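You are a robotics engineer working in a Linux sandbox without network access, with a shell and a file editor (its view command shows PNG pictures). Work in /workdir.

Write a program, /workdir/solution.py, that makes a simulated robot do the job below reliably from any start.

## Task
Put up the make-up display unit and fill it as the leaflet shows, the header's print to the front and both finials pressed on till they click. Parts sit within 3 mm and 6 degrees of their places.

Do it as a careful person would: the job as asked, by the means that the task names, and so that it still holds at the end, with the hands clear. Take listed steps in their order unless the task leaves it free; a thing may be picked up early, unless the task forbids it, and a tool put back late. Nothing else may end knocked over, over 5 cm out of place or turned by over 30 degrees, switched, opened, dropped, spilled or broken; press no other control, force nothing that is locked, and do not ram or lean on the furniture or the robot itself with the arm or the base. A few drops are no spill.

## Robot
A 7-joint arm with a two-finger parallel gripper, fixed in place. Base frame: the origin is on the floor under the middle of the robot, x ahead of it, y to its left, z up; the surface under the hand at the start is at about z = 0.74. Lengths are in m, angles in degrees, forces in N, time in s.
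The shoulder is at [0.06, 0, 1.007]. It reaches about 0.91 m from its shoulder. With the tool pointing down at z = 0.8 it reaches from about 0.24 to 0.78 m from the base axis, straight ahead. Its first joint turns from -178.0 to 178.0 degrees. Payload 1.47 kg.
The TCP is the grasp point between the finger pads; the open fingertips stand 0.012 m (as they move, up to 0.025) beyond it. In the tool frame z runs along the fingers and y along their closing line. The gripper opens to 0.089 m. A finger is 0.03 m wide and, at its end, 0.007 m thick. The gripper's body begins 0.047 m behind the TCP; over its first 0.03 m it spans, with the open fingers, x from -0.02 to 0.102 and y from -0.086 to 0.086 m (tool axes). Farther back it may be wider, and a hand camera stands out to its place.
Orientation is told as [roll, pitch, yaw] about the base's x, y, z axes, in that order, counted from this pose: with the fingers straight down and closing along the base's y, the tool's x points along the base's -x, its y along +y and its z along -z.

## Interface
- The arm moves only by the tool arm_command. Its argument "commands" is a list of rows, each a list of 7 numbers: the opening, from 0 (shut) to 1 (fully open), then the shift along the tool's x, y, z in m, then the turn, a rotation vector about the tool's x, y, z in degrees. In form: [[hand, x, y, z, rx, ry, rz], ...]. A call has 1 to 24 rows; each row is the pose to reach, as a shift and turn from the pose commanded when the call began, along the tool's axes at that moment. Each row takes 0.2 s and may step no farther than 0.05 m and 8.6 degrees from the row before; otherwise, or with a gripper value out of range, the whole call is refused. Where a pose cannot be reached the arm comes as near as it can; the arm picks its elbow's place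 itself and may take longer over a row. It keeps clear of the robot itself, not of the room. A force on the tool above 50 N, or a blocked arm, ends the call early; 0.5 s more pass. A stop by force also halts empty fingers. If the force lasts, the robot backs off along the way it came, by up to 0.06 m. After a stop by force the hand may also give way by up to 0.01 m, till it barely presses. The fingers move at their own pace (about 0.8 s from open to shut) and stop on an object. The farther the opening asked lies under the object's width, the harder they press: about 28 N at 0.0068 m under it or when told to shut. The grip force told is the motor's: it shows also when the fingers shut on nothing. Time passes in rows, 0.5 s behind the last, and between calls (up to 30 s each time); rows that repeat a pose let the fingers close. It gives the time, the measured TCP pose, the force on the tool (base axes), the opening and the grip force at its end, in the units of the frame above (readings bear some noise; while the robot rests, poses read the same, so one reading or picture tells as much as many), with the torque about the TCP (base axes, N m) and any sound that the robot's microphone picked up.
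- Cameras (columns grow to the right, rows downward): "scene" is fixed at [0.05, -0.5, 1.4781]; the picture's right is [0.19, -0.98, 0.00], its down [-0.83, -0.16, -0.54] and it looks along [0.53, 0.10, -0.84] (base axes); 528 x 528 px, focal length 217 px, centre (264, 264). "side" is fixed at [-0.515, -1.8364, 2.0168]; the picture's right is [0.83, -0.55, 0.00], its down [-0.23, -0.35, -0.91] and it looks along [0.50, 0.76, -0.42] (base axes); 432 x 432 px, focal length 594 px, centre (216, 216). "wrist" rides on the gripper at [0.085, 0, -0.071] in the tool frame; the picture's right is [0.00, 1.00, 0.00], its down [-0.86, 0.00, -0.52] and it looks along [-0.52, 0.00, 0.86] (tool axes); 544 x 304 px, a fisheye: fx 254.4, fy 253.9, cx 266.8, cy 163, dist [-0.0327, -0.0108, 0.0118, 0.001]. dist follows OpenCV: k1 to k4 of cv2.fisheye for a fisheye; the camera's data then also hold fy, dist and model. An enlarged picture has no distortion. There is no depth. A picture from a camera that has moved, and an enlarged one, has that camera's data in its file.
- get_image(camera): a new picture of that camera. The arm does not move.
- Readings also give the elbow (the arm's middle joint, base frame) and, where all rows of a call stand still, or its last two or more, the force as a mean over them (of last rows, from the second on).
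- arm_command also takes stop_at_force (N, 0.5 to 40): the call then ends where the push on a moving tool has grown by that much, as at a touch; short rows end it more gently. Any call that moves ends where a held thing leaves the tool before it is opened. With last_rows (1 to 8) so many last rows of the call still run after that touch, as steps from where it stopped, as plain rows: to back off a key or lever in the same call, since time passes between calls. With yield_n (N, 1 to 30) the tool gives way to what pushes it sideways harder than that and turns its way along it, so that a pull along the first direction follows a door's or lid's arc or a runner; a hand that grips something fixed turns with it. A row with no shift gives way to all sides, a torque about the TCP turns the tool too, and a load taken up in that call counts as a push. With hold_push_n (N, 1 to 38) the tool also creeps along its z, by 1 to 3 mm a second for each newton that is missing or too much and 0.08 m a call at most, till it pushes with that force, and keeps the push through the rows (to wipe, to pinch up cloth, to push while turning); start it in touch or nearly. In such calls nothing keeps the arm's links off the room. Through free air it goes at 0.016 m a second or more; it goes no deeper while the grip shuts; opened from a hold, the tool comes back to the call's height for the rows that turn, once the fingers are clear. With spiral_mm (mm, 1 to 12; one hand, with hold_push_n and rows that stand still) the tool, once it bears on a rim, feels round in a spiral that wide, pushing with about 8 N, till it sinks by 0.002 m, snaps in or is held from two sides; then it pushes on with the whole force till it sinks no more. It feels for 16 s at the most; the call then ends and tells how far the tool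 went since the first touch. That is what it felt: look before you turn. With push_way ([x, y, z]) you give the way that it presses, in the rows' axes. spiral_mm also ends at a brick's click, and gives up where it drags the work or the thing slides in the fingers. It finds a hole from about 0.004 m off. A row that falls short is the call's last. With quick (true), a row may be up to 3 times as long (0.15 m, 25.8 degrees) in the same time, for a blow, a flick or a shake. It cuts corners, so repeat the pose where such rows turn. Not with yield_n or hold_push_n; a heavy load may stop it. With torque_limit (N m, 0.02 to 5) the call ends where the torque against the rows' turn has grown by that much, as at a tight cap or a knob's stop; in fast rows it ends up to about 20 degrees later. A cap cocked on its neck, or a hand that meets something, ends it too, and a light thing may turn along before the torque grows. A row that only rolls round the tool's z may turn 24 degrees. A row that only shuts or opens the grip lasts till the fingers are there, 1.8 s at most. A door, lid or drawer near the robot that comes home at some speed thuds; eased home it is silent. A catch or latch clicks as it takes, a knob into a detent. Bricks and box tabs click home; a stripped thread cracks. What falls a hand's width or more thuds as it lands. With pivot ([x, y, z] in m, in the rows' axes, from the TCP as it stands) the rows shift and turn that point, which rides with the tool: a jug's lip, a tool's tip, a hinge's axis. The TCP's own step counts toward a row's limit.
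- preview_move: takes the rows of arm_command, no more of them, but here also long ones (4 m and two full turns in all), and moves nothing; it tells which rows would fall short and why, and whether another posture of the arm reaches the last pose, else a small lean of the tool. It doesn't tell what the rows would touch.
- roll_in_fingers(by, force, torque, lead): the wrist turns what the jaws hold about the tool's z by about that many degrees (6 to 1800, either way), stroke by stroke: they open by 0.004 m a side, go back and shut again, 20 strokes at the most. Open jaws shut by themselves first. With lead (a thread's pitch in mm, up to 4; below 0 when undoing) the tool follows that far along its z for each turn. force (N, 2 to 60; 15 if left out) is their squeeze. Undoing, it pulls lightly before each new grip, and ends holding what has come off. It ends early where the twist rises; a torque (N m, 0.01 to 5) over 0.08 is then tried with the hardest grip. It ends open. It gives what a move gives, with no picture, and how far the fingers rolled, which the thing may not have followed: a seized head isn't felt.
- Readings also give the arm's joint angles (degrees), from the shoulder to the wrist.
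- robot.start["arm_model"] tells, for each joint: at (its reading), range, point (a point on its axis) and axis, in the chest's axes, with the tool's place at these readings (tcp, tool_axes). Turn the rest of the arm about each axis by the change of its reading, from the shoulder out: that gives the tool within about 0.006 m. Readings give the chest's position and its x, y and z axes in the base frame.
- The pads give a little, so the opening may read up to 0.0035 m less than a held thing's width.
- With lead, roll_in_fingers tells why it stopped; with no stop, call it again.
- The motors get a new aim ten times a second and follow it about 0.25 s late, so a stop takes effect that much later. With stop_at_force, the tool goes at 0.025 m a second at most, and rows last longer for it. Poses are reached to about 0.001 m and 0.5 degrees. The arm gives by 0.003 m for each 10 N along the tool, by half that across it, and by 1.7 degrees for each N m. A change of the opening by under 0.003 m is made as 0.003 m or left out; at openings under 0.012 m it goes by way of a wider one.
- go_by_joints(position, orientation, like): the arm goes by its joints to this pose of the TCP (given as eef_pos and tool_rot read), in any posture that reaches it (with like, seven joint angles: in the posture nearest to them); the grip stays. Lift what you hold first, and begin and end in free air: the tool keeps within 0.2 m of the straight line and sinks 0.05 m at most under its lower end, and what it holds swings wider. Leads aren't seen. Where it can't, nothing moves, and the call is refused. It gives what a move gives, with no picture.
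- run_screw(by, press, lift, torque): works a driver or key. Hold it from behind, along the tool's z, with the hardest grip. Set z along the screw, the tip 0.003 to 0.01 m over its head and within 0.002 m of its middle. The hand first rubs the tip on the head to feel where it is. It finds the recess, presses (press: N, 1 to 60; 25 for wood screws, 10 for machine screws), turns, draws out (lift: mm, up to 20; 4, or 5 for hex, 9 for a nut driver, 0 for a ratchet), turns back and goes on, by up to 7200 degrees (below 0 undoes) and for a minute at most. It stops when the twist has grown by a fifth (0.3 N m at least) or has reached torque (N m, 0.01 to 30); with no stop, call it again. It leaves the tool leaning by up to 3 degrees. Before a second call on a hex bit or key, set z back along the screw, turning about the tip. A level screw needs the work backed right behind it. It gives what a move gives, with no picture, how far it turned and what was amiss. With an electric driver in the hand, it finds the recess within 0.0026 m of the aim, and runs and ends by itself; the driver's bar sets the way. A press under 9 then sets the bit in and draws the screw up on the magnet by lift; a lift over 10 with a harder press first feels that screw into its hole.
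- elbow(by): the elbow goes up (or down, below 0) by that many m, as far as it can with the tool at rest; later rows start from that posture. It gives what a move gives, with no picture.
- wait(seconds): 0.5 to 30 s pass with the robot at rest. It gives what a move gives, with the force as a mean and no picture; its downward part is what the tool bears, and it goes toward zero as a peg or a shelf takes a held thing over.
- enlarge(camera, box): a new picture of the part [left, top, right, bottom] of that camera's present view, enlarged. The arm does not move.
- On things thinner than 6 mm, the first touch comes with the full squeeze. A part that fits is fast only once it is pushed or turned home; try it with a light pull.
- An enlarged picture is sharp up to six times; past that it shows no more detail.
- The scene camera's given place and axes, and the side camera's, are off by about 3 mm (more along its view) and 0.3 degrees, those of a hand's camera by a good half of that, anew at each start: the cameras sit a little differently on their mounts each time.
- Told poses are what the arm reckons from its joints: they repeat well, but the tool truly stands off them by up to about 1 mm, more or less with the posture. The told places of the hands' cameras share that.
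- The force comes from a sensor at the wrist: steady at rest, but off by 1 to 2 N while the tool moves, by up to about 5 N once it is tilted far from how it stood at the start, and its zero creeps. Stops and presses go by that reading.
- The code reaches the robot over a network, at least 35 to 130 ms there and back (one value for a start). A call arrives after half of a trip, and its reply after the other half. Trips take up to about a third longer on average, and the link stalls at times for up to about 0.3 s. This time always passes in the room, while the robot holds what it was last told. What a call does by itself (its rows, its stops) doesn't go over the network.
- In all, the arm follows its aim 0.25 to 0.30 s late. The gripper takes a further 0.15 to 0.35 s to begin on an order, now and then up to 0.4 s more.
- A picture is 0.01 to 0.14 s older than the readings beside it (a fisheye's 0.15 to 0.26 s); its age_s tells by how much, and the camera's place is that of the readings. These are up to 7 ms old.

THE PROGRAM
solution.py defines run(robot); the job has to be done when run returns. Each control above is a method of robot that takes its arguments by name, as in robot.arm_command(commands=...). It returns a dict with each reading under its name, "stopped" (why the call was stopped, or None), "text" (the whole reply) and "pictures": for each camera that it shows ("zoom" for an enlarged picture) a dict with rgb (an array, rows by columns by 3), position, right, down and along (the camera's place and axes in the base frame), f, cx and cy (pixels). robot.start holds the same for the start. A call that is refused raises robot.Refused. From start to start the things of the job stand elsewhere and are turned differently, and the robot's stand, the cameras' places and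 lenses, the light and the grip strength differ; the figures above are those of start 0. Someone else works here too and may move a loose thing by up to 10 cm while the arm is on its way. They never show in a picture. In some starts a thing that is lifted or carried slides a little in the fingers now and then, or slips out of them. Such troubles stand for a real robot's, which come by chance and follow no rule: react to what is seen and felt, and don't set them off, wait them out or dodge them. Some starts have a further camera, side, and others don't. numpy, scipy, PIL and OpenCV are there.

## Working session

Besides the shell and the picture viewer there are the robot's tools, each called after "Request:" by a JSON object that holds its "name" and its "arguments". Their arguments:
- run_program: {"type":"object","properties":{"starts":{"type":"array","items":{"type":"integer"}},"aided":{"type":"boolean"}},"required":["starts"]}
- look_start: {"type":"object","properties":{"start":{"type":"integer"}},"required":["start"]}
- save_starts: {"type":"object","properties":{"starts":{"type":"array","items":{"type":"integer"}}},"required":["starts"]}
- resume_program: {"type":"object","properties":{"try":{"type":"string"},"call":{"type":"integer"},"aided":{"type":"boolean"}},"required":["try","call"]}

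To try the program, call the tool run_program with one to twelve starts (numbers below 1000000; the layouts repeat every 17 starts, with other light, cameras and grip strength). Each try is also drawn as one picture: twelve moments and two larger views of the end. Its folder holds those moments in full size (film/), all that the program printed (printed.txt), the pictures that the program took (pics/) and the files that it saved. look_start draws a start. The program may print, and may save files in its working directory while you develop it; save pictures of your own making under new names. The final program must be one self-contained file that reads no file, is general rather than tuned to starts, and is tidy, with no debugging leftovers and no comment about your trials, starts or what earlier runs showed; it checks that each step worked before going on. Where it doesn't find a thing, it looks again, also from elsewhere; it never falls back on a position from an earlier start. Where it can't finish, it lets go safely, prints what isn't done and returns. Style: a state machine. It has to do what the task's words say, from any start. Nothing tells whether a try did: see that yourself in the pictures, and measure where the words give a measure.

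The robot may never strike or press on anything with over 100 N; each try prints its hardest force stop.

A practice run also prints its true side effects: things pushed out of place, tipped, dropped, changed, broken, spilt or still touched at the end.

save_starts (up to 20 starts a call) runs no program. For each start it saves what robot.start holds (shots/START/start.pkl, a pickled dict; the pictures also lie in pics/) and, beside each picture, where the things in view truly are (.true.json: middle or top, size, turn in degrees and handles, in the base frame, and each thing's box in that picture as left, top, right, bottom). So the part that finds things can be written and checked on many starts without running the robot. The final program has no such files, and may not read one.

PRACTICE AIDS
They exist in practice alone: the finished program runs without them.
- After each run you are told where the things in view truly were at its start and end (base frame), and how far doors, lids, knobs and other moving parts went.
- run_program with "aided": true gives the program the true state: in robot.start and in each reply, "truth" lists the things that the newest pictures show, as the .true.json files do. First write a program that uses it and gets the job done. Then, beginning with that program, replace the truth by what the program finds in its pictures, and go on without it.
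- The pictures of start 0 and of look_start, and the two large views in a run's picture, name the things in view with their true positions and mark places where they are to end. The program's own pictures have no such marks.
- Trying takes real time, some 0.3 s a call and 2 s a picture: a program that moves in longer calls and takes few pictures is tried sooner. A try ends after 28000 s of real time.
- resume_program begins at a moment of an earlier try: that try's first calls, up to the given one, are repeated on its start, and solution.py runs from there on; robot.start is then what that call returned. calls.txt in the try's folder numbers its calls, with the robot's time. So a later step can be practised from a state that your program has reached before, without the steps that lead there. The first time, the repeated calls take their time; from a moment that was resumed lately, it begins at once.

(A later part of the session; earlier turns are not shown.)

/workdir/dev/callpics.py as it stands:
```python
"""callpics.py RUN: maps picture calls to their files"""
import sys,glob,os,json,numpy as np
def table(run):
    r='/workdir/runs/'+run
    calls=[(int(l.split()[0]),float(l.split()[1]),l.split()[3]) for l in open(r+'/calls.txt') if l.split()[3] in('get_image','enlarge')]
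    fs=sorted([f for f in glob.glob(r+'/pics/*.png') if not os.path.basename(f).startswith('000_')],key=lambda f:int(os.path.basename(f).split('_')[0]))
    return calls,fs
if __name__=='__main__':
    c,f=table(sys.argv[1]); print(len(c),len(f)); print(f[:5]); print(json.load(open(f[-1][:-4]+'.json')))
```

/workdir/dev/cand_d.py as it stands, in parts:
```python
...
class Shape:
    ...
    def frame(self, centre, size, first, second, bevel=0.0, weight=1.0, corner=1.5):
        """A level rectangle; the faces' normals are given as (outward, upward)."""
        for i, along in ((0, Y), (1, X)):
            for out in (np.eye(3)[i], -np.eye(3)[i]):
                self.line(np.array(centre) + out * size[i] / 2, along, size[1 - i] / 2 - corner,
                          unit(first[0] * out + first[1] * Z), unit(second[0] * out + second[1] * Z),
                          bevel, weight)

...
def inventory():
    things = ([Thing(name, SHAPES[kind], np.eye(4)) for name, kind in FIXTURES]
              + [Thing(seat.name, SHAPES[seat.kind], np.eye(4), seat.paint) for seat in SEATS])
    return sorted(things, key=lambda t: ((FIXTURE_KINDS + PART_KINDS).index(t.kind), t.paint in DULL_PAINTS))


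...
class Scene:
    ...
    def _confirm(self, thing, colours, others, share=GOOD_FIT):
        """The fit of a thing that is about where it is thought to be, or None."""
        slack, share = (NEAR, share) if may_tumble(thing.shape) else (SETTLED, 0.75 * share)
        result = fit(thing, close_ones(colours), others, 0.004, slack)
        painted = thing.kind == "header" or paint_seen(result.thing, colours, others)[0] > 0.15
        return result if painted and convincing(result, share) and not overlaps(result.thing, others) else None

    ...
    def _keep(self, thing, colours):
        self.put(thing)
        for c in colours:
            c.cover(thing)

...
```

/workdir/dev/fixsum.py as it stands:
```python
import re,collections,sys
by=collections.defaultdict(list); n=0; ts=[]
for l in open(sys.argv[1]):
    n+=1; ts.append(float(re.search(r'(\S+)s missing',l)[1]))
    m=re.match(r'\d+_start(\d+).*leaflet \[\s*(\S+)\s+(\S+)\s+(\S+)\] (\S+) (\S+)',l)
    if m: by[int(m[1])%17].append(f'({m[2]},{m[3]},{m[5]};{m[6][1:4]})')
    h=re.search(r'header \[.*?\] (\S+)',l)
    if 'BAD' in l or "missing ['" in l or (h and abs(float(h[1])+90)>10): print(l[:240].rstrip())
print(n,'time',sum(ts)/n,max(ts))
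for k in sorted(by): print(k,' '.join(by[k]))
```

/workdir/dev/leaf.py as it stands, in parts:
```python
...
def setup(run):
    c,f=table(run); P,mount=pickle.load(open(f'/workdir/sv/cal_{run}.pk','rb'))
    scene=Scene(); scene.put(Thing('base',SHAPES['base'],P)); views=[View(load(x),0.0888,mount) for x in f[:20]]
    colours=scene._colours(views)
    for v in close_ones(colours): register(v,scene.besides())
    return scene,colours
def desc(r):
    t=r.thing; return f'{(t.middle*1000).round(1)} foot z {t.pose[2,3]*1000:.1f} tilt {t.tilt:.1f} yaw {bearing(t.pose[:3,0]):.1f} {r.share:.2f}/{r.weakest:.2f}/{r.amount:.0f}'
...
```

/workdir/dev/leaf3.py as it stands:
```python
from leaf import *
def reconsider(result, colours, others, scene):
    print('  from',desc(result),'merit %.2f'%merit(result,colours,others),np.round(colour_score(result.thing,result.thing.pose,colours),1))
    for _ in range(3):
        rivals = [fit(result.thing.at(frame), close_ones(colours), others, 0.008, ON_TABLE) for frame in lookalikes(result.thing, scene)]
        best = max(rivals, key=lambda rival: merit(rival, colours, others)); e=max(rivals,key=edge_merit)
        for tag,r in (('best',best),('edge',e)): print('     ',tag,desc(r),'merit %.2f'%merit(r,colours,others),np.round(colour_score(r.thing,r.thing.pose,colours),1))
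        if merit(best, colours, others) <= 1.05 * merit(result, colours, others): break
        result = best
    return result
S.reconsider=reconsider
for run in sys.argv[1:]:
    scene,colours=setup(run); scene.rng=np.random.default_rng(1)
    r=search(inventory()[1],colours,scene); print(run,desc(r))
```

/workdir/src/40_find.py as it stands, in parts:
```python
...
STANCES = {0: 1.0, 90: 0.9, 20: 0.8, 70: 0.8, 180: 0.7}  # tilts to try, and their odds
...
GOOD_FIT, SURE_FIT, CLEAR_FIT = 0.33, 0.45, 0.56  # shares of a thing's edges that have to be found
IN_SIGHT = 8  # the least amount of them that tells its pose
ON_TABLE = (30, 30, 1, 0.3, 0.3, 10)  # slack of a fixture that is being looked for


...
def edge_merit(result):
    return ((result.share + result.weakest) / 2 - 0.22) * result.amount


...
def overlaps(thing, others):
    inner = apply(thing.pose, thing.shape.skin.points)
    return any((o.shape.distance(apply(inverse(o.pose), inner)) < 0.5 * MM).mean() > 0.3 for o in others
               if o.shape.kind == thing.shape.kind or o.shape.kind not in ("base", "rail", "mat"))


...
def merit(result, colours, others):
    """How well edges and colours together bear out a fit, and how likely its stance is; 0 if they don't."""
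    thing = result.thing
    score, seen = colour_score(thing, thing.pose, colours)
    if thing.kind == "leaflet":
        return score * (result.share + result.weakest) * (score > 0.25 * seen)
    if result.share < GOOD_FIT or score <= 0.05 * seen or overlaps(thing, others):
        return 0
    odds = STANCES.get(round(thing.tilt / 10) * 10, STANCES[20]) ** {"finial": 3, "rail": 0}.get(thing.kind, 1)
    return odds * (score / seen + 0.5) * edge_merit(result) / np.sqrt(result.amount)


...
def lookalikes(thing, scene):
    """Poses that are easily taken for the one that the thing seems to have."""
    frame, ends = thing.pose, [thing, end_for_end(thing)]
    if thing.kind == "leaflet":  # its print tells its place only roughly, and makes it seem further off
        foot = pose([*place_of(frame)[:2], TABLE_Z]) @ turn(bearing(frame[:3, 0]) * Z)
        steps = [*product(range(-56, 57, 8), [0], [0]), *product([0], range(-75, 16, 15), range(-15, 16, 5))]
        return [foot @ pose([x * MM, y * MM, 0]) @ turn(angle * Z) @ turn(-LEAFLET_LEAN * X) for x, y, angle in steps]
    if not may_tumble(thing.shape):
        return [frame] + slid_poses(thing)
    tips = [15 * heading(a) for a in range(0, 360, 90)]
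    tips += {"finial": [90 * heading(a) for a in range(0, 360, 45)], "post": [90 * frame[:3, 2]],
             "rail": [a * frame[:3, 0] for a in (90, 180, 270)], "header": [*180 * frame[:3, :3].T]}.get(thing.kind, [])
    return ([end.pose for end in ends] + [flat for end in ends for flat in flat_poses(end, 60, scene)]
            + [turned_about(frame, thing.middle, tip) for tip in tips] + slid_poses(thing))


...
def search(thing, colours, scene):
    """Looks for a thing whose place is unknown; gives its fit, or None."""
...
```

```bash
cd /workdir && python3 - <<'E'
import re
p='src/40_find.py'; s=open(p).read()
s=s.replace('''        return score * (result.share + result.weakest) * (score > 0.25 * seen)
''','''        return max(edge_merit(result) - STRAY_EDGES, 0) + score * (score > 0.25 * seen)
''')
s=s.replace('''IN_SIGHT = 8  # the least amount of them that tells its pose
''','''IN_SIGHT = 8  # the least amount of them that tells its pose
STRAY_EDGES = 25  # the merit that the leaflet's long edges may gather anywhere
''')
s=s.replace('''             "rail": [a * frame[:3, 0] for a in (90, 180, 270)], "header": [*180 * frame[:3, :3].T]}.get(thing.kind, [])
''','''             "rail": [a * frame[:3, 0] for a in (90, 180, 270)],
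             "header": [180 * axis for axis in frame[:3, :3].T]}.get(thing.kind, [])
''')
open(p,'w').write(s)
p='src/45_scene.py'; s=open(p).read()
s=s.replace('''painted = thing.kind == "header" or paint_seen''','''painted = thing.kind in ("header", "leaflet") or paint_seen''')
open(p,'w').write(s)
E
cat src/*.py > dev/cand_d.py; awk 'length>120' dev/cand_d.py; (timeout 570 env RUNS='035*' python3 dev/fixt.py cand_d "(1,)" > v/x.txt; python3 dev/fixsum.py v/x.txt)
```

```text
035_start220 1 22.3s missing [] | header [ 105 -292   58] -91 0.89/0.86 | leaflet [286 -21 131] -96 0.57/0.15 BAD col 0.70 | mat [   8 -290   15] -91 0.68/0.64 | mat [ -4 288   4] -91 0.74/0.66
035_start224 1 27.0s missing [] | header [  59 -281   58] -90 0.82/0.61 | leaflet [259  19 133] -88 0.12/0.07 BAD col 0.58 | mat [ -38 -281   15] -90 0.51/0.44 | mat [-22 301   4] -86 0.66/0.61
7 time 25.842857142857145 28.9
0 (261,-3,-105;.87)
1 (291,17,-90;.76)
2 (285,19,-85;.86)
3 (259,19,-88;.12)
14 (275,60,-93;.80)
15 (242,2,-96;.69)
16 (286,-21,-96;.57)
```

```bash
cd /workdir && cat dev/leaf.py; cd dev && timeout 500 python3 leaf3.py 035_start224 035_start220; grep -h -i leaflet ../runs/035_start224/*.txt | head
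```

```text
import os; os.environ['OMP_NUM_THREADS']=os.environ['OPENBLAS_NUM_THREADS']='1'
import sys; sys.path[:0]=['/workdir','/workdir/dev']
import json,pickle,time
from cand_d import *
import cand_d as S
from callpics import table
def load(f):
    j=json.load(open(f[:-4]+'.json')); j['rgb']=cv2.imread(f)[...,::-1].copy(); return j
def setup(run):
    c,f=table(run); P,mount=pickle.load(open(f'/workdir/sv/cal_{run}.pk','rb'))
    scene=Scene(); scene.put(Thing('base',SHAPES['base'],P)); views=[View(load(x),0.0888,mount) for x in f[:20]]
    colours=scene._colours(views)
    for v in close_ones(colours): register(v,scene.besides())
    return scene,colours
def desc(r):
    t=r.thing; return f'{(t.middle*1000).round(1)} foot z {t.pose[2,3]*1000:.1f} tilt {t.tilt:.1f} yaw {bearing(t.pose[:3,0]):.1f} {r.share:.2f}/{r.weakest:.2f}/{r.amount:.0f}'
def overlay(view,t):
    im=view.rgb.copy(); idx=visible_outline(view,t,[])
    if len(idx):
        m=match_edges(view,t,idx,0.001)
        for p,s,o,px in zip(view.project(m.points),m.strength,m.offsets,m.pixel):
            cv2.circle(im,tuple(int(round(x*16)) for x in p),24,(0,255,0) if s>0.3 and abs(o)<max(0.0005,px) else (255,0,0),-1,cv2.LINE_AA,4)
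    return im[...,::-1]
if __name__=='__main__':
    scene,colours=setup(sys.argv[1]); scene.rng=np.random.default_rng(int(sys.argv[2]))
    r=search(inventory()[1],colours,scene); print(desc(r)); views=close_ones(colours)
    for i in range(int(sys.argv[3])): r=fit(r.thing,views,scene.besides(),0.008,(10,10,10,3,3,3)); print(desc(r))
    vs=sorted(views,key=lambda v:-len(visible_outline(v,r.thing,[])))[:6]
    ims=[cv2.resize(overlay(v,r.thing),(520,520)) for v in vs]
    cv2.imwrite('/workdir/v/a.png',np.vstack([np.hstack(ims[:3]),np.hstack(ims[3:])]))
  from [928.8 -10.  871.9] foot z 740.7 tilt 30.0 yaw -88.1 0.15/0.10/191 merit 2.69 [2.7 4.6]
      best [928.   -8.8 872.7] foot z 741.7 tilt 30.1 yaw -88.4 0.13/0.08/252 merit 2.65 [2.7 4.6]
      edge [887.1 -23.8 871.3] foot z 740.0 tilt 29.9 yaw -97.7 0.54/0.07/306 merit 0.38 [1.  6.5]
  from [959.5  18.3 871. ] foot z 739.8 tilt 30.0 yaw -119.5 0.12/0.06/136 merit 2.46 [2.5 3.9]
      best [959.5  17.9 870.7] foot z 739.4 tilt 30.0 yaw -119.5 0.14/0.10/168 merit 2.47 [2.5 3.9]
      edge [911.4  55.  870.7] foot z 739.4 tilt 29.9 yaw -114.6 0.17/0.15/172 merit 0.00 [0.6 5.8]
  from [930.9  -7.2 871.5] foot z 740.2 tilt 29.9 yaw -86.8 0.13/0.11/187 merit 2.59 [2.6 4.5]
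      best [931.2 -13.2 870.8] foot z 739.6 tilt 30.0 yaw -86.9 0.10/0.07/253 merit 2.66 [2.7 4.5]
      edge [887.1 -23.8 871.3] foot z 740.0 tilt 29.9 yaw -97.7 0.54/0.07/306 merit 1.66 [1.  6.5]
  from [924.3  11.5 871.5] foot z 740.3 tilt 30.0 yaw -88.3 0.16/0.15/226 merit 2.47 [2.5 4.9]
      best [891.5   4.1 871. ] foot z 740.0 tilt 30.1 yaw -97.7 0.80/0.70/303 merit 136.20 [1.5 6.5]
      edge [891.5   4.1 871. ] foot z 740.0 tilt 30.1 yaw -97.7 0.80/0.70/303 merit 136.20 [1.5 6.5]
      best [891.5   4.1 871. ] foot z 740.0 tilt 30.2 yaw -97.7 0.81/0.70/303 merit 136.23 [1.5 6.5]
      edge [891.5   4.1 871. ] foot z 740.0 tilt 30.2 yaw -97.7 0.81/0.70/303 merit 136.23 [1.5 6.5]
035_start224 [891.5   4.1 871. ] foot z 740.0 tilt 30.1 yaw -97.7 0.80/0.70/303
  from [ 849.2 -137.6  870.9] foot z 739.7 tilt 29.9 yaw -87.4 0.21/0.17/292 merit 6.23 [6.2 7.5]
      best [ 821.  -149.8  871.8] foot z 740.1 tilt 29.6 yaw -95.8 0.66/0.35/319 merit 71.11 [5.8 8.4]
      edge [ 821.  -149.8  871.8] foot z 740.1 tilt 29.6 yaw -95.8 0.66/0.35/319 merit 71.11 [5.8 8.4]
      best [ 822.6 -137.3  871.6] foot z 740.1 tilt 29.8 yaw -95.8 0.70/0.43/326 merit 93.68 [5.9 8.4]
      edge [ 822.6 -137.3  871.6] foot z 740.1 tilt 29.8 yaw -95.8 0.70/0.43/326 merit 93.68 [5.9 8.4]
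      best [ 823.6 -142.5  870.3] foot z 739.5 tilt 30.3 yaw -96.0 0.65/0.33/324 merit 67.20 [6.  8.5]
      edge [ 823.6 -142.5  870.3] foot z 739.5 tilt 30.3 yaw -96.0 0.65/0.33/324 merit 67.20 [6.  8.5]
035_start220 [ 822.6 -137.3  871.6] foot z 740.1 tilt 29.8 yaw -95.8 0.70/0.43/326
```

```bash
cd /workdir && python3 - <<'E'
p='src/40_find.py'; s=open(p).read()
s=s.replace('''max(edge_merit(result) - STRAY_EDGES, 0) + score * (score > 0.25 * seen)''','''max((result.share - 0.25) * result.amount - STRAY_EDGES, 0) + score * (score > 0.25 * seen)''')
s=s.replace("STRAY_EDGES = 25  # the merit that the leaflet's long edges may gather anywhere","STRAY_EDGES = 25  # the amount that the leaflet's long edges may gather anywhere")
open(p,'w').write(s)
E
cat src/*.py > dev/cand_d.py; awk 'length>120' dev/cand_d.py; python3 dev/fixt.py cand_d "(1,)" nolikely > v/x.txt; python3 dev/fixsum.py v/x.txt
```

```text
Still running in the background as job /tmp/bash_jobs.1000/81863818f408 (pid 8723).
```

```bash
cat /tmp/bash_jobs.1000/81863818f408/stdout /tmp/bash_jobs.1000/81863818f408/stderr
```

```text
034_start212 1 26.5s missing ['header'] | leaflet [286 -19 130] -79 0.86/0.69 col 0.38 | mat [  -1 -290    4] 90 0.58/0.48 | mat [ -5 292   4] -95 0.68/0.60
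034_start215 1 35.2s missing [] | header [  89 -289   58] -90 0.37/0.30 BAD | leaflet [251 -20 132] -104 0.74/0.60 col 0.52 | mat [  -8 -289    4] 90 0.57/0.53 | mat [ -6 291   4] 90 0.50/0.35
035_start218 1 35.6s missing [] | header [  99 -306   57] -89 0.40/0.12 BAD | leaflet [275  60 131] -93 0.80/0.69 col 0.70 | mat [   0 -290    4] 90 0.54/0.46 | mat [ 18 305   4] 86 0.63/0.57
035_start221 1 28.9s missing ['header'] | leaflet [261  -3 131] -105 0.84/0.75 col 0.47 | mat [   5 -294    4] 91 0.50/0.40 | mat [-41 313   4] -100 0.67/0.63
036_start5001 1 27.0s missing ['header'] | leaflet [222  34 131] -98 0.83/0.75 col 0.52 | mat [ -37 -281    4] -90 0.56/0.46 | mat [-22 301   4] 94 0.71/0.67
042_start318 1 34.9s missing [] | header [ 105 -299   58] -90 0.31/0.20 BAD | leaflet [270 -61 131] -81 0.73/0.59 col 0.63 | mat [   3 -295    4] 87 0.61/0.56 | mat [-33 300   4] -93 0.67/0.54
043_start1023 1 27.9s missing [] | header [  60 -281   58] 90 0.58/0.44 | leaflet [222  33 131] -98 0.85/0.72 col 0.54 | mat [ -38 -281    4] -90 0.60/0.51 | mat [-22 301   4] -86 0.72/0.68
045_start1035 1 32.5s missing ['header'] | leaflet [242   0 132] -96 0.75/0.65 col 0.66 | mat [  -1 -290    4] -90 0.59/0.46 | mat [  4 302   4] 89 0.62/0.53
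057_start31577 1 38.9s missing [] | header [  95 -290   56] 90 0.51/0.46 | leaflet [286 -19 131] -79 0.85/0.75 col 0.42 | mat [  -1 -290    4] -90 0.62/0.55 | mat [ -4 292   4] -95 0.69/0.61
057_start75386 1 25.7s missing [] | header [  97 -290   58] 90 0.52/0.37 | leaflet [286 -18 132] -79 0.88/0.80 col 0.49 | mat [  -1 -290    4] -90 0.68/0.64 | mat [ -5 292   4] -94 0.74/0.65
057_start86492 1 37.0s missing [] | header [ 117 -293   58] -91 0.90/0.84 | leaflet [278  11 131] -87 0.20/0.11 BAD col 0.79 | mat [  20 -292   15] -91 0.63/0.61 | mat [  0 290   4] 90 0.65/0.57
50 time 28.898000000000003 42.3
0 (261,-3,-105;.84) (261,-3,-105;.84) (261,-3,-105;.91)
1 (291,17,-90;.80) (291,18,-89;.89) (291,18,-89;.91)
2 (285,19,-85;.86) (284,20,-85;.77)
3 (222,33,-98;.81) (222,34,-98;.83) (222,34,-97;.83) (222,34,-98;.85) (222,33,-98;.85)
4 (314,-28,-101;.67) (313,-29,-101;.72) (313,-29,-101;.78)
5 (241,-67,-95;.89) (242,-66,-95;.90)
6 (247,45,-89;.88) (246,45,-89;.86) (247,45,-89;.90)
7 (257,41,-91;.85) (258,40,-91;.78) (258,41,-91;.80)
8 (286,-19,-79;.86) (286,-17,-78;.88) (286,-19,-79;.85) (286,-18,-79;.88)
9 (247,-64,-97;.71) (247,-63,-97;.83)
10 (266,-62,-93;.92) (266,-60,-93;.85)
11 (251,-20,-104;.74) (252,-20,-104;.77) (251,-19,-104;.71)
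12 (270,-58,-80;.74) (270,-61,-81;.73) (270,-60,-81;.83) (269,-61,-81;.79)
13 (253,7,-95;.78) (253,7,-95;.78) (278,11,-87;.20)
14 (275,60,-93;.80) (274,59,-93;.85) (275,59,-93;.83)
15 (242,2,-96;.69) (242,0,-96;.75)
16 (286,-17,-96;.75) (285,-19,-96;.76) (285,-19,-96;.87)
```

```bash
cd /workdir/dev && timeout 500 python3 leaf3.py 057_start86492; sed -n 1,143p ../src/25_parts.py
```

```text
  from [763.2 -62.3 874.9] foot z 745.2 tilt 31.2 yaw -88.9 0.20/0.13/376 merit 7.47 [7.5 9.6]
      best [733.3 -63.3 871.6] foot z 739.7 tilt 29.5 yaw -94.8 0.81/0.77/454 merit 237.76 [6.9 9.8]
      edge [733.3 -63.3 871.6] foot z 739.7 tilt 29.5 yaw -94.8 0.81/0.77/454 merit 237.76 [6.9 9.8]
      best [733.5 -63.3 871.6] foot z 739.8 tilt 29.5 yaw -94.8 0.82/0.80/454 merit 239.60 [6.9 9.8]
      edge [733.5 -63.3 871.6] foot z 739.8 tilt 29.5 yaw -94.8 0.82/0.80/454 merit 239.60 [6.9 9.8]
057_start86492 [733.3 -63.3 871.6] foot z 739.7 tilt 29.5 yaw -94.8 0.81/0.77/454


# ------------------------------------------------ the unit and what goes with it
# On the base, x runs from left to right as seen from the front, y to the back.

TABLE_Z = 0.74
TRAY_TOP, BAR_TOP, RAIL_TOP, POST_TOP, PIN_TOP, MAT_TOP = 24, 46, 32, 135, 141, 8
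RAIL_SLOT, POCKET_PITCH = (0, -4), 28
POCKETS = [((i - 2.5) * POCKET_PITCH, 0) for i in range(6)]
BOTTLE_WELLS = [(-110, -4), (110, -4)]
POT_WELLS = [(x, -64) for x in (-90, -30, 30, 90)]
SOCKETS = [(-105, 68), (105, 68)]
POST_HOLDERS, HEADER_STAND = [(-100, 25), (100, 25)], (0, 97)  # on one of the mats
OUT, IN, UP = (1, 0), (-1, 0), (0, 1)


def base_shape():
    s = Shape("base", 6, 1)
    s.box((266, 50), (0, BAR_TOP), "black", at=(0, 70), bevel=0.7, corner=3)
    s.box((266, 140), (0, TRAY_TOP), "white", at=(0, -25), corner=5)
    for wells, radius in ((POT_WELLS, 19.3), (BOTTLE_WELLS, 15.3)):
        for well in wells:
            s.ring([*well, TRAY_TOP], radius, IN, UP)
    s.frame([*RAIL_SLOT, TRAY_TOP], (176.6, 36.6), IN, UP)
    for socket in SOCKETS:
        s.frame([*socket, BAR_TOP], (23.4, 19.4), IN, UP)
    return s.done()


def rail_shape():
    s = Shape("rail", 4, 2)
    s.box((174.8, 35), (0, RAIL_TOP), "brass", bevel=0.6, corner=1.5)
    for pocket in POCKETS:
        s.frame([*pocket, RAIL_TOP], (20.7, 20.7), IN, UP)
    return s.done()


def lipstick_shape():
    s = Shape("lipstick", 3, 4)
    s.box((19, 19), (34, 74), OWN, bevel=1.5, foot=0)
    s.box((18.5, 18.5), (0, 34), "black", bevel=0.6, top=0)
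    for z in (31, 35):
        s.frame([0, 0, z], (18.8, 18.8), OUT, OUT, weight=0.5, corner=2)
    return s.done()


def bottle_shape():
    s = Shape("bottle", 3, 0)
    s.cylinder(29, (0, 57.7), OWN, bevel=4.7, foot=0)
    s.ring([0, 0, 0], 14.5, OUT, (0, -1), 2, 0.5)
    s.cylinder(22.6, (57.7, 88), "black", bevel=2.3, foot=0)
    s.ring([0, 0, 60.6], 11.3, OUT, OUT, weight=0.5)
    return s.done()


def pot_shape(lid=OWN, body="black"):
    s = Shape("pot", 3, 0)
    s.cylinder(37, (12, 25), lid, bevel=1.4, foot=0)
    s.cylinder(36.7, (0, 12), body, bevel=1, top=0)
    s.ring([0, 0, 12], 18.4, OUT, OUT, weight=0.5)
    return s.done()


def post_shape():
    s = Shape("post", 3, 2)
    s.solid((22, 18), (0, POST_TOP), "brass")
    s.frame([0, 0, 0], (22, 18), OUT, (0, -1), 0.5, 0.5)
    for sx in (-1, 1):
        for sy in (-1, 1):
            s.line([sx * 11, sy * 9, POST_TOP / 2], Z, 66, sx * X, sy * Y, 0.5)
            s.line([sx * 11, sy * 2.7, 87], Z, 46, sx * X, -sy * Y, 0.3, 0.5)
            s.line([sx * 11, sy * 5.9, POST_TOP], Y, 2.4, sx * X, Z, 0.4, 2)
            s.line([sx * 8, sy * 2.7, POST_TOP], X, 2.4, -sy * Y, Z, 0.3, 2)
        s.line([0, sx * 9, POST_TOP], X, 10, sx * Y, Z, 0.4, 2)
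        s.line([sx * 5, 0, POST_TOP], Y, 2.4, sx * X, Z, 0.3)
    s.cylinder(6, (POST_TOP, PIN_TOP), None, bevel=1.2, foot=0)
    return s.done()


def pin_shape():
    """The pin on a post's top, in the post's axes."""
    s = Shape("pin", 1.5, 0)
    s.cylinder(6, (POST_TOP, PIN_TOP), "brass", bevel=1.2, foot=0)
    return s.done()


def header_shape():
    """The print is on the face that looks along -y; only its lower part has a colour to speak of."""
    s = Shape("header", 4, 1)
    s.solid((197.6, 2), (18, 58), "card", at=(0, -1), bevel=0.3)
    s.box((197.6, 4), (0, 100), None, bevel=0.3)
    return s.done()


def finial_shape():
    s = Shape("finial", 2, 0)
    s.cylinder(24.7, (0, 14.3), "spot", bevel=0.3, top=0, foot=0.8)
    s.solid((16, 16), (14.3, 20.5), "spot", round=True)
    s.ring([0, 0, 14.3], 12.35, OUT, (0.75, 0.66))
    s.ring([0, 0, 19], 8.2, (0.75, 0.66), (0.25, 1), weight=0.8)
    return s.done()


def mat_shape(with_holders):
    """One of the two mats carries the holders of the posts and the header."""
    s = Shape("mat", 10, 1 if with_holders else 2)
    s.box((270, 230), (0, MAT_TOP), "mat", bevel=1, corner=2)
    if with_holders:
        s.solid((207, 15), (MAT_TOP, 30), at=HEADER_STAND)
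        for holder in POST_HOLDERS:
            s.solid((31, 27), (MAT_TOP, 18), at=holder)
    return s.done()


def leaflet_shape():
    s = Shape("leaflet", 12, 1)
    s.box((420, 1), (6, 303), "print", bevel=0, foot=1)
    s.solid((420, 1), (0, 6))
    return s.done()


SHAPES = {s.kind: s for s in (base_shape(), rail_shape(), lipstick_shape(), bottle_shape(), pot_shape(),
                              post_shape(), header_shape(), finial_shape(), mat_shape(False),
                              leaflet_shape())}
HOLDER_MAT, PIN, DARK_POT = mat_shape(True), pin_shape(), pot_shape(None, "spot")

# The leaflet's steps. A seat gives the part, what carries it, where its mouth is and how deep it goes.
Seat = namedtuple("Seat", "name step kind paint carrier mouth depth")


def seats(step, kind, paints, carrier, places, top, depth):
    sides = ("left", "right") if len(places) == 2 else ("",) * len(places)
    return [Seat(f"{paint or side} {kind}".strip(), step, kind, paint, carrier, np.array([*place, top]) * MM,
                 depth * MM) for paint, side, place in zip(paints, sides, places)]


SEATS = (seats(2, "rail", [None], "base", [RAIL_SLOT], TRAY_TOP, 11)
         + seats(3, "lipstick", ["beige", "pink", "orange", "red", "purple", "brown"], "rail", POCKETS, RAIL_TOP, 24)
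         + seats(4, "bottle", ["light", "dark"], "base", BOTTLE_WELLS, TRAY_TOP, 11)
         + seats(5, "pot", ["pink", "gold", "teal", "purple"], "base", POT_WELLS, TRAY_TOP, 11)
         + seats(6, "post", [None] * 2, "base", SOCKETS, BAR_TOP, 33)
         + seats(7, "header", [None], "posts", [(0, 0)], POST_TOP, 102)
         + seats(8, "finial", [None] * 2, "post", [(0, 0)] * 2, PIN_TOP, PIN_TOP - POST_TOP))
```

```bash
cd /workdir/dev && cat > leaf5.py <<'E'
import sys
runs=sys.argv[1:]; sys.argv[1:]=[]
from leaf3 import *
for run in runs:
  for seed in (1,2):
    scene,colours=setup(run); scene.rng=np.random.default_rng(seed); scene._keep(scene.things['base'],colours)
    r=search(inventory()[1],colours,scene); print(run,desc(r))
E
timeout 500 python3 leaf5.py 057_start86492; sed -n 120,261p ../src/30_view.py
```

```text
  from [759.5 -58.7 871.1] foot z 739.6 tilt 29.8 yaw -87.0 0.19/0.11/386 merit 7.68 [7.7 9.7]
      best [759.6 -58.3 870.7] foot z 739.2 tilt 29.8 yaw -87.2 0.21/0.13/404 merit 7.68 [7.7 9.8]
      edge [732.3 -69.3 871.8] foot z 740.8 tilt 30.1 yaw -96.3 0.31/0.21/451 merit 6.68 [6.7 9.9]
  from [761.5 -59.7 871.7] foot z 740.2 tilt 29.8 yaw -87.5 0.20/0.14/388 merit 7.62 [7.6 9.7]
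      best [760.8 -59.2 871.3] foot z 739.8 tilt 29.7 yaw -87.4 0.20/0.14/406 merit 7.65 [7.7 9.7]
      edge [732.8 -69.7 873.4] foot z 741.8 tilt 29.7 yaw -96.7 0.30/0.21/420 merit 6.68 [6.7 9.8]
  from [759.9 -59.3 871.2] foot z 740.0 tilt 30.0 yaw -87.3 0.19/0.11/384 merit 7.70 [7.7 9.8]
      best [759.6 -58.7 871. ] foot z 739.5 tilt 29.8 yaw -87.4 0.20/0.13/404 merit 7.67 [7.7 9.8]
      edge [731.1 -64.5 873.1] foot z 741.1 tilt 29.4 yaw -93.2 0.30/0.20/444 merit 6.59 [6.6 9.7]
  from [761.3 -60.4 871.7] foot z 740.0 tilt 29.6 yaw -87.6 0.20/0.13/389 merit 7.59 [7.6 9.7]
      best [760.9 -59.4 871.3] foot z 739.7 tilt 29.7 yaw -87.5 0.21/0.14/406 merit 7.64 [7.6 9.7]
      edge [732.9 -69.7 873.4] foot z 741.7 tilt 29.6 yaw -96.7 0.30/0.20/420 merit 6.68 [6.7 9.8]
057_start86492 [759.9 -59.3 871.2] foot z 740.0 tilt 30.0 yaw -87.3 0.19/0.11/384
  from [764.4 -62.  874.6] foot z 744.3 tilt 30.6 yaw -88.7 0.20/0.15/382 merit 7.35 [7.3 9.5]
      best [733.4 -63.3 871.6] foot z 739.8 tilt 29.5 yaw -94.8 0.82/0.79/454 merit 239.25 [6.9 9.8]
      edge [733.4 -63.3 871.6] foot z 739.8 tilt 29.5 yaw -94.8 0.82/0.79/454 merit 239.25 [6.9 9.8]
      best [733.4 -63.3 871.6] foot z 739.8 tilt 29.5 yaw -94.8 0.82/0.79/454 merit 239.58 [6.9 9.8]
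      edge [733.4 -63.3 871.6] foot z 739.8 tilt 29.5 yaw -94.8 0.82/0.79/454 merit 239.58 [6.9 9.8]
057_start86492 [733.4 -63.3 871.6] foot z 739.8 tilt 29.5 yaw -94.8 0.82/0.79/454
    def sample(self, image, pixels):
        flat = pixels.reshape(-1, 2).astype(np.float32)
        rows = -(-len(flat) // 1024)
        grid = np.resize(flat, (rows, 1024, 2))
        values = cv2.remap(image, grid, None, cv2.INTER_LINEAR, borderMode=cv2.BORDER_REPLICATE)
        return values.reshape(rows * 1024, -1)[:len(flat)].reshape(pixels.shape[:-1] + image.shape[2:])


class Thing:
    def __init__(self, name, shape, frame, paint=None):
        self.name, self.shape, self.pose, self.paint = name, shape, frame, paint

    def at(self, frame):
        return Thing(self.name, self.shape, frame, self.paint)

    @property
    def middle(self):
        return apply(self.pose, self.shape.middle[None])[0]

    @property
    def kind(self):
        return self.shape.kind

    @property
    def corners(self):
        return apply(self.pose, self.shape.corners)

    @property
    def tilt(self):
        return float(angle_between(self.pose[:3, 2], Z))


# -------------------------------------------------------------- edge fitting

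Match = namedtuple("Match", "index points normals offsets strength weight pixel")
# The share of a thing's visible edges that was found, the same in the worst direction, and their amount.
Fit = namedtuple("Fit", "thing share weakest amount")


def visible_outline(view, thing, others):
    """Indices of the thing's outline points that this view shows."""
    points, _, weight = thing.shape.outline(apply(inverse(thing.pose), view.eye[None])[0])
    world = apply(thing.pose, points)
    index = np.flatnonzero((weight > 0) & view.inside(view.project(world)))
    lifted = world[index] + unit(view.eye - world[index]) * 2.5 * MM
    keep = ~view.hidden(lifted, others)
    back = inverse(thing.pose)
    keep &= ~thing.shape.blocks(apply(back, view.eye[None])[0], apply(back, lifted),
                                -0.3 * MM - 0.3 * thing.shape.bevels[:, None, None])
    return index[keep]


def match_edges(view, thing, index, reach):
    """Looks across each outline point for the picture's edge, up to reach away.

    Each match says that the point has to move by its offset along its normal.
    """
    points, tangents, weight = thing.shape.outline(apply(inverse(thing.pose), view.eye[None])[0])
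    points, tangents = apply(thing.pose, points[index]), tangents[index] @ thing.pose[:3, :3].T
    normals = unit(np.cross(tangents, points - view.eye))
    here = view.project(points)
    along = view.project(points + tangents * MM) - here
    across = unit(along)[:, ::-1] * [1, -1]
    gain = dot(view.project(points + normals * MM) - here, across) / MM
    across, gain = across * np.sign(gain)[:, None], np.maximum(np.abs(gain), 1.0)
    stride = np.maximum(reach * gain / 10, 0.5)
    steps = np.arange(-12, 13)
    slide = np.array([-1, 0, 1]) * min(thing.shape.step / 3, 1.5 * MM) / MM
    pixels = (here[:, None, None] + (stride[:, None] * steps)[..., None, None] * across[:, None, None]
              + slide[:, None] * along[:, None, None])
    profile = view.sample(view.shade, pixels).mean(2)
    change = np.linalg.norm(profile[:, 2:] - profile[:, :-2], axis=-1) / np.minimum(stride, 1.5)[:, None]
    before, middle, after = change[:, :-2], change[:, 1:-1], change[:, 2:]
    away = steps[2:-2] * stride[:, None] / np.maximum(reach * gain, 1.5)[:, None]
    merit = (middle >= before) * (middle >= after) * middle / (middle + 0.3) * np.exp(-1.2 * away ** 2)
    best = merit.argmax(1)
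    rows = np.arange(len(best))
    a, b, c = before[rows, best], middle[rows, best], after[rows, best]
    shift = steps[2:-2][best] + np.clip(0.5 * (a - c) / np.minimum(a - 2 * b + c, -1e-6), -0.5, 0.5)
    strength = (merit[rows, best] > 0) * b ** 2 / (b ** 2 + 0.09 ** 2)
    return Match(index, points, normals, shift * stride / gain, strength, weight[index], 1 / gain)


def match_weights(match, scale):
    scale = np.maximum(scale, 0.7 * match.pixel)
    return (match.weight * match.strength / (1 + (match.offsets / scale) ** 2) ** 2
            / ((0.3 * MM) ** 2 + (0.6 * match.pixel) ** 2))


def nudged(frame, step, about):
    """The pose after a shift step[:3] and a turn step[3:] (radians) about a point."""
    return shifted(turned_about(frame, about, np.degrees(step[3:])), step[:3])


def edge_equations(match, about, scale):
    """Rows and weights of the least-squares step for a shift and a turn."""
    rows = np.hstack([match.normals, np.cross(match.points - about, match.normals)])
    return rows, match_weights(match, scale) * min(1.0, 30 / max(match.weight.sum(), 1))


def fit(thing, views, others, reach, slack, axes=np.eye(3)):
    """Moves a thing onto its edges in the pictures.

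    slack holds how far its present pose may be off, along (mm) and about
    (degrees) the given axes.
    """
    start = thing
    frame = np.kron(np.eye(2), axes)
    prior = frame @ np.diag(1 / np.r_[np.multiply(slack[:3], MM), np.radians(slack[3:])] ** 2) @ frame.T
    reaches = [r for r in reach * 0.7 ** np.arange(8) if r > MM] + [MM, MM]
    for count, reach in enumerate(reaches):
        if count % 3 == 0:
            shown = [(view, visible_outline(view, thing, others)) for view in views]
        matches = [match_edges(view, thing, index, reach) for view, index in shown if len(index) > 3]
        if not matches:
            return Fit(start, 0.0, 0.0, 0.0)
        drift = np.r_[thing.middle - start.middle, np.radians(turn_of(thing.pose @ inverse(start.pose)))]
        left, right = prior.copy(), -prior @ drift
        for match in matches:
            rows, weights = edge_equations(match, thing.middle, reach / 2)
            left += rows.T @ (rows * weights[:, None])
            right += rows.T @ (weights * match.offsets)
        thing = thing.at(nudged(thing.pose, np.linalg.solve(left, right), thing.middle))
    _, _, normals, offsets, strength, weight, pixel = (np.concatenate(column) for column in zip(*matches))
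    found = weight * strength / (1 + (offsets / np.maximum(0.5 * MM, 0.6 * pixel)) ** 4)
    share = found.sum() / (weight.sum() + 3)
    borne, shown = ((normals.T * w) @ normals + 3 * part * np.eye(3) for w, part in ((found, share), (weight, 1)))
    return Fit(thing, share, np.linalg.eigvals(np.linalg.solve(shown, borne)).real.min(), weight.sum())


def register(view, things):
    """Moves the camera from its told place to where the picture shows it to be among the things."""
    prior = 1 / np.r_[[MM] * 3, np.radians([0.15] * 3)] ** 2
    shown = [(t, visible_outline(view, t, [other for other in things if other is not t])) for t in things]
    for reach in 0.004 * 0.7 ** np.arange(5):
        drift = np.r_[view.eye - place_of(view.told), np.radians(turn_of(view.camera @ inverse(view.told)))]
        left, right = np.diag(prior), -prior * drift
        for match in (match_edges(view, thing, index, reach) for thing, index in shown if len(index) > 3):
            rows, weights = edge_equations(match, view.eye, reach / 2)
            left += rows.T @ (rows * weights[:, None])
            right -= rows.T @ (weights * match.offsets)
        view.camera = nudged(view.camera, np.linalg.solve(left, right), view.eye)
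```

```bash
cd /workdir && python3 - <<'E'
p='src/40_find.py'; s=open(p).read()
s=s.replace('''max((result.share - 0.25) * result.amount - STRAY_EDGES, 0) + score * (score > 0.25 * seen)''','''result.share ** 2 * result.amount * score * (score > 0.1 * seen)''')
s=s.replace("STRAY_EDGES = 25  # the amount that the leaflet's long edges may gather anywhere\n","")
s=s.replace('''    if result.share < GOOD_FIT or score <= 0.05 * seen or overlaps(thing, others):
        return 0
    odds = STANCES.get(round(thing.tilt / 10) * 10, STANCES[20]) ** {"finial": 3, "rail": 0}.get(thing.kind, 1)
''','''    least = CLEAR_FIT if thing.kind == "header" else GOOD_FIT
    if result.share < least or score <= 0.05 * seen or overlaps(thing, others):
        return 0
    odds = STANCES.get(round(thing.tilt / 10) * 10, STANCES[20])
    odds **= {"finial": 3, "header": 3, "rail": 0}.get(thing.kind, 1)
''')
open(p,'w').write(s)
E
cat src/*.py > dev/cand_d.py; awk 'length>120' dev/cand_d.py; python3 dev/fixt.py cand_d "(1,)" nolikely > v/x.txt; python3 dev/fixsum.py v/x.txt
```

```text
Still running in the background as job /tmp/bash_jobs.1000/b14383a88352 (pid 8873).
```

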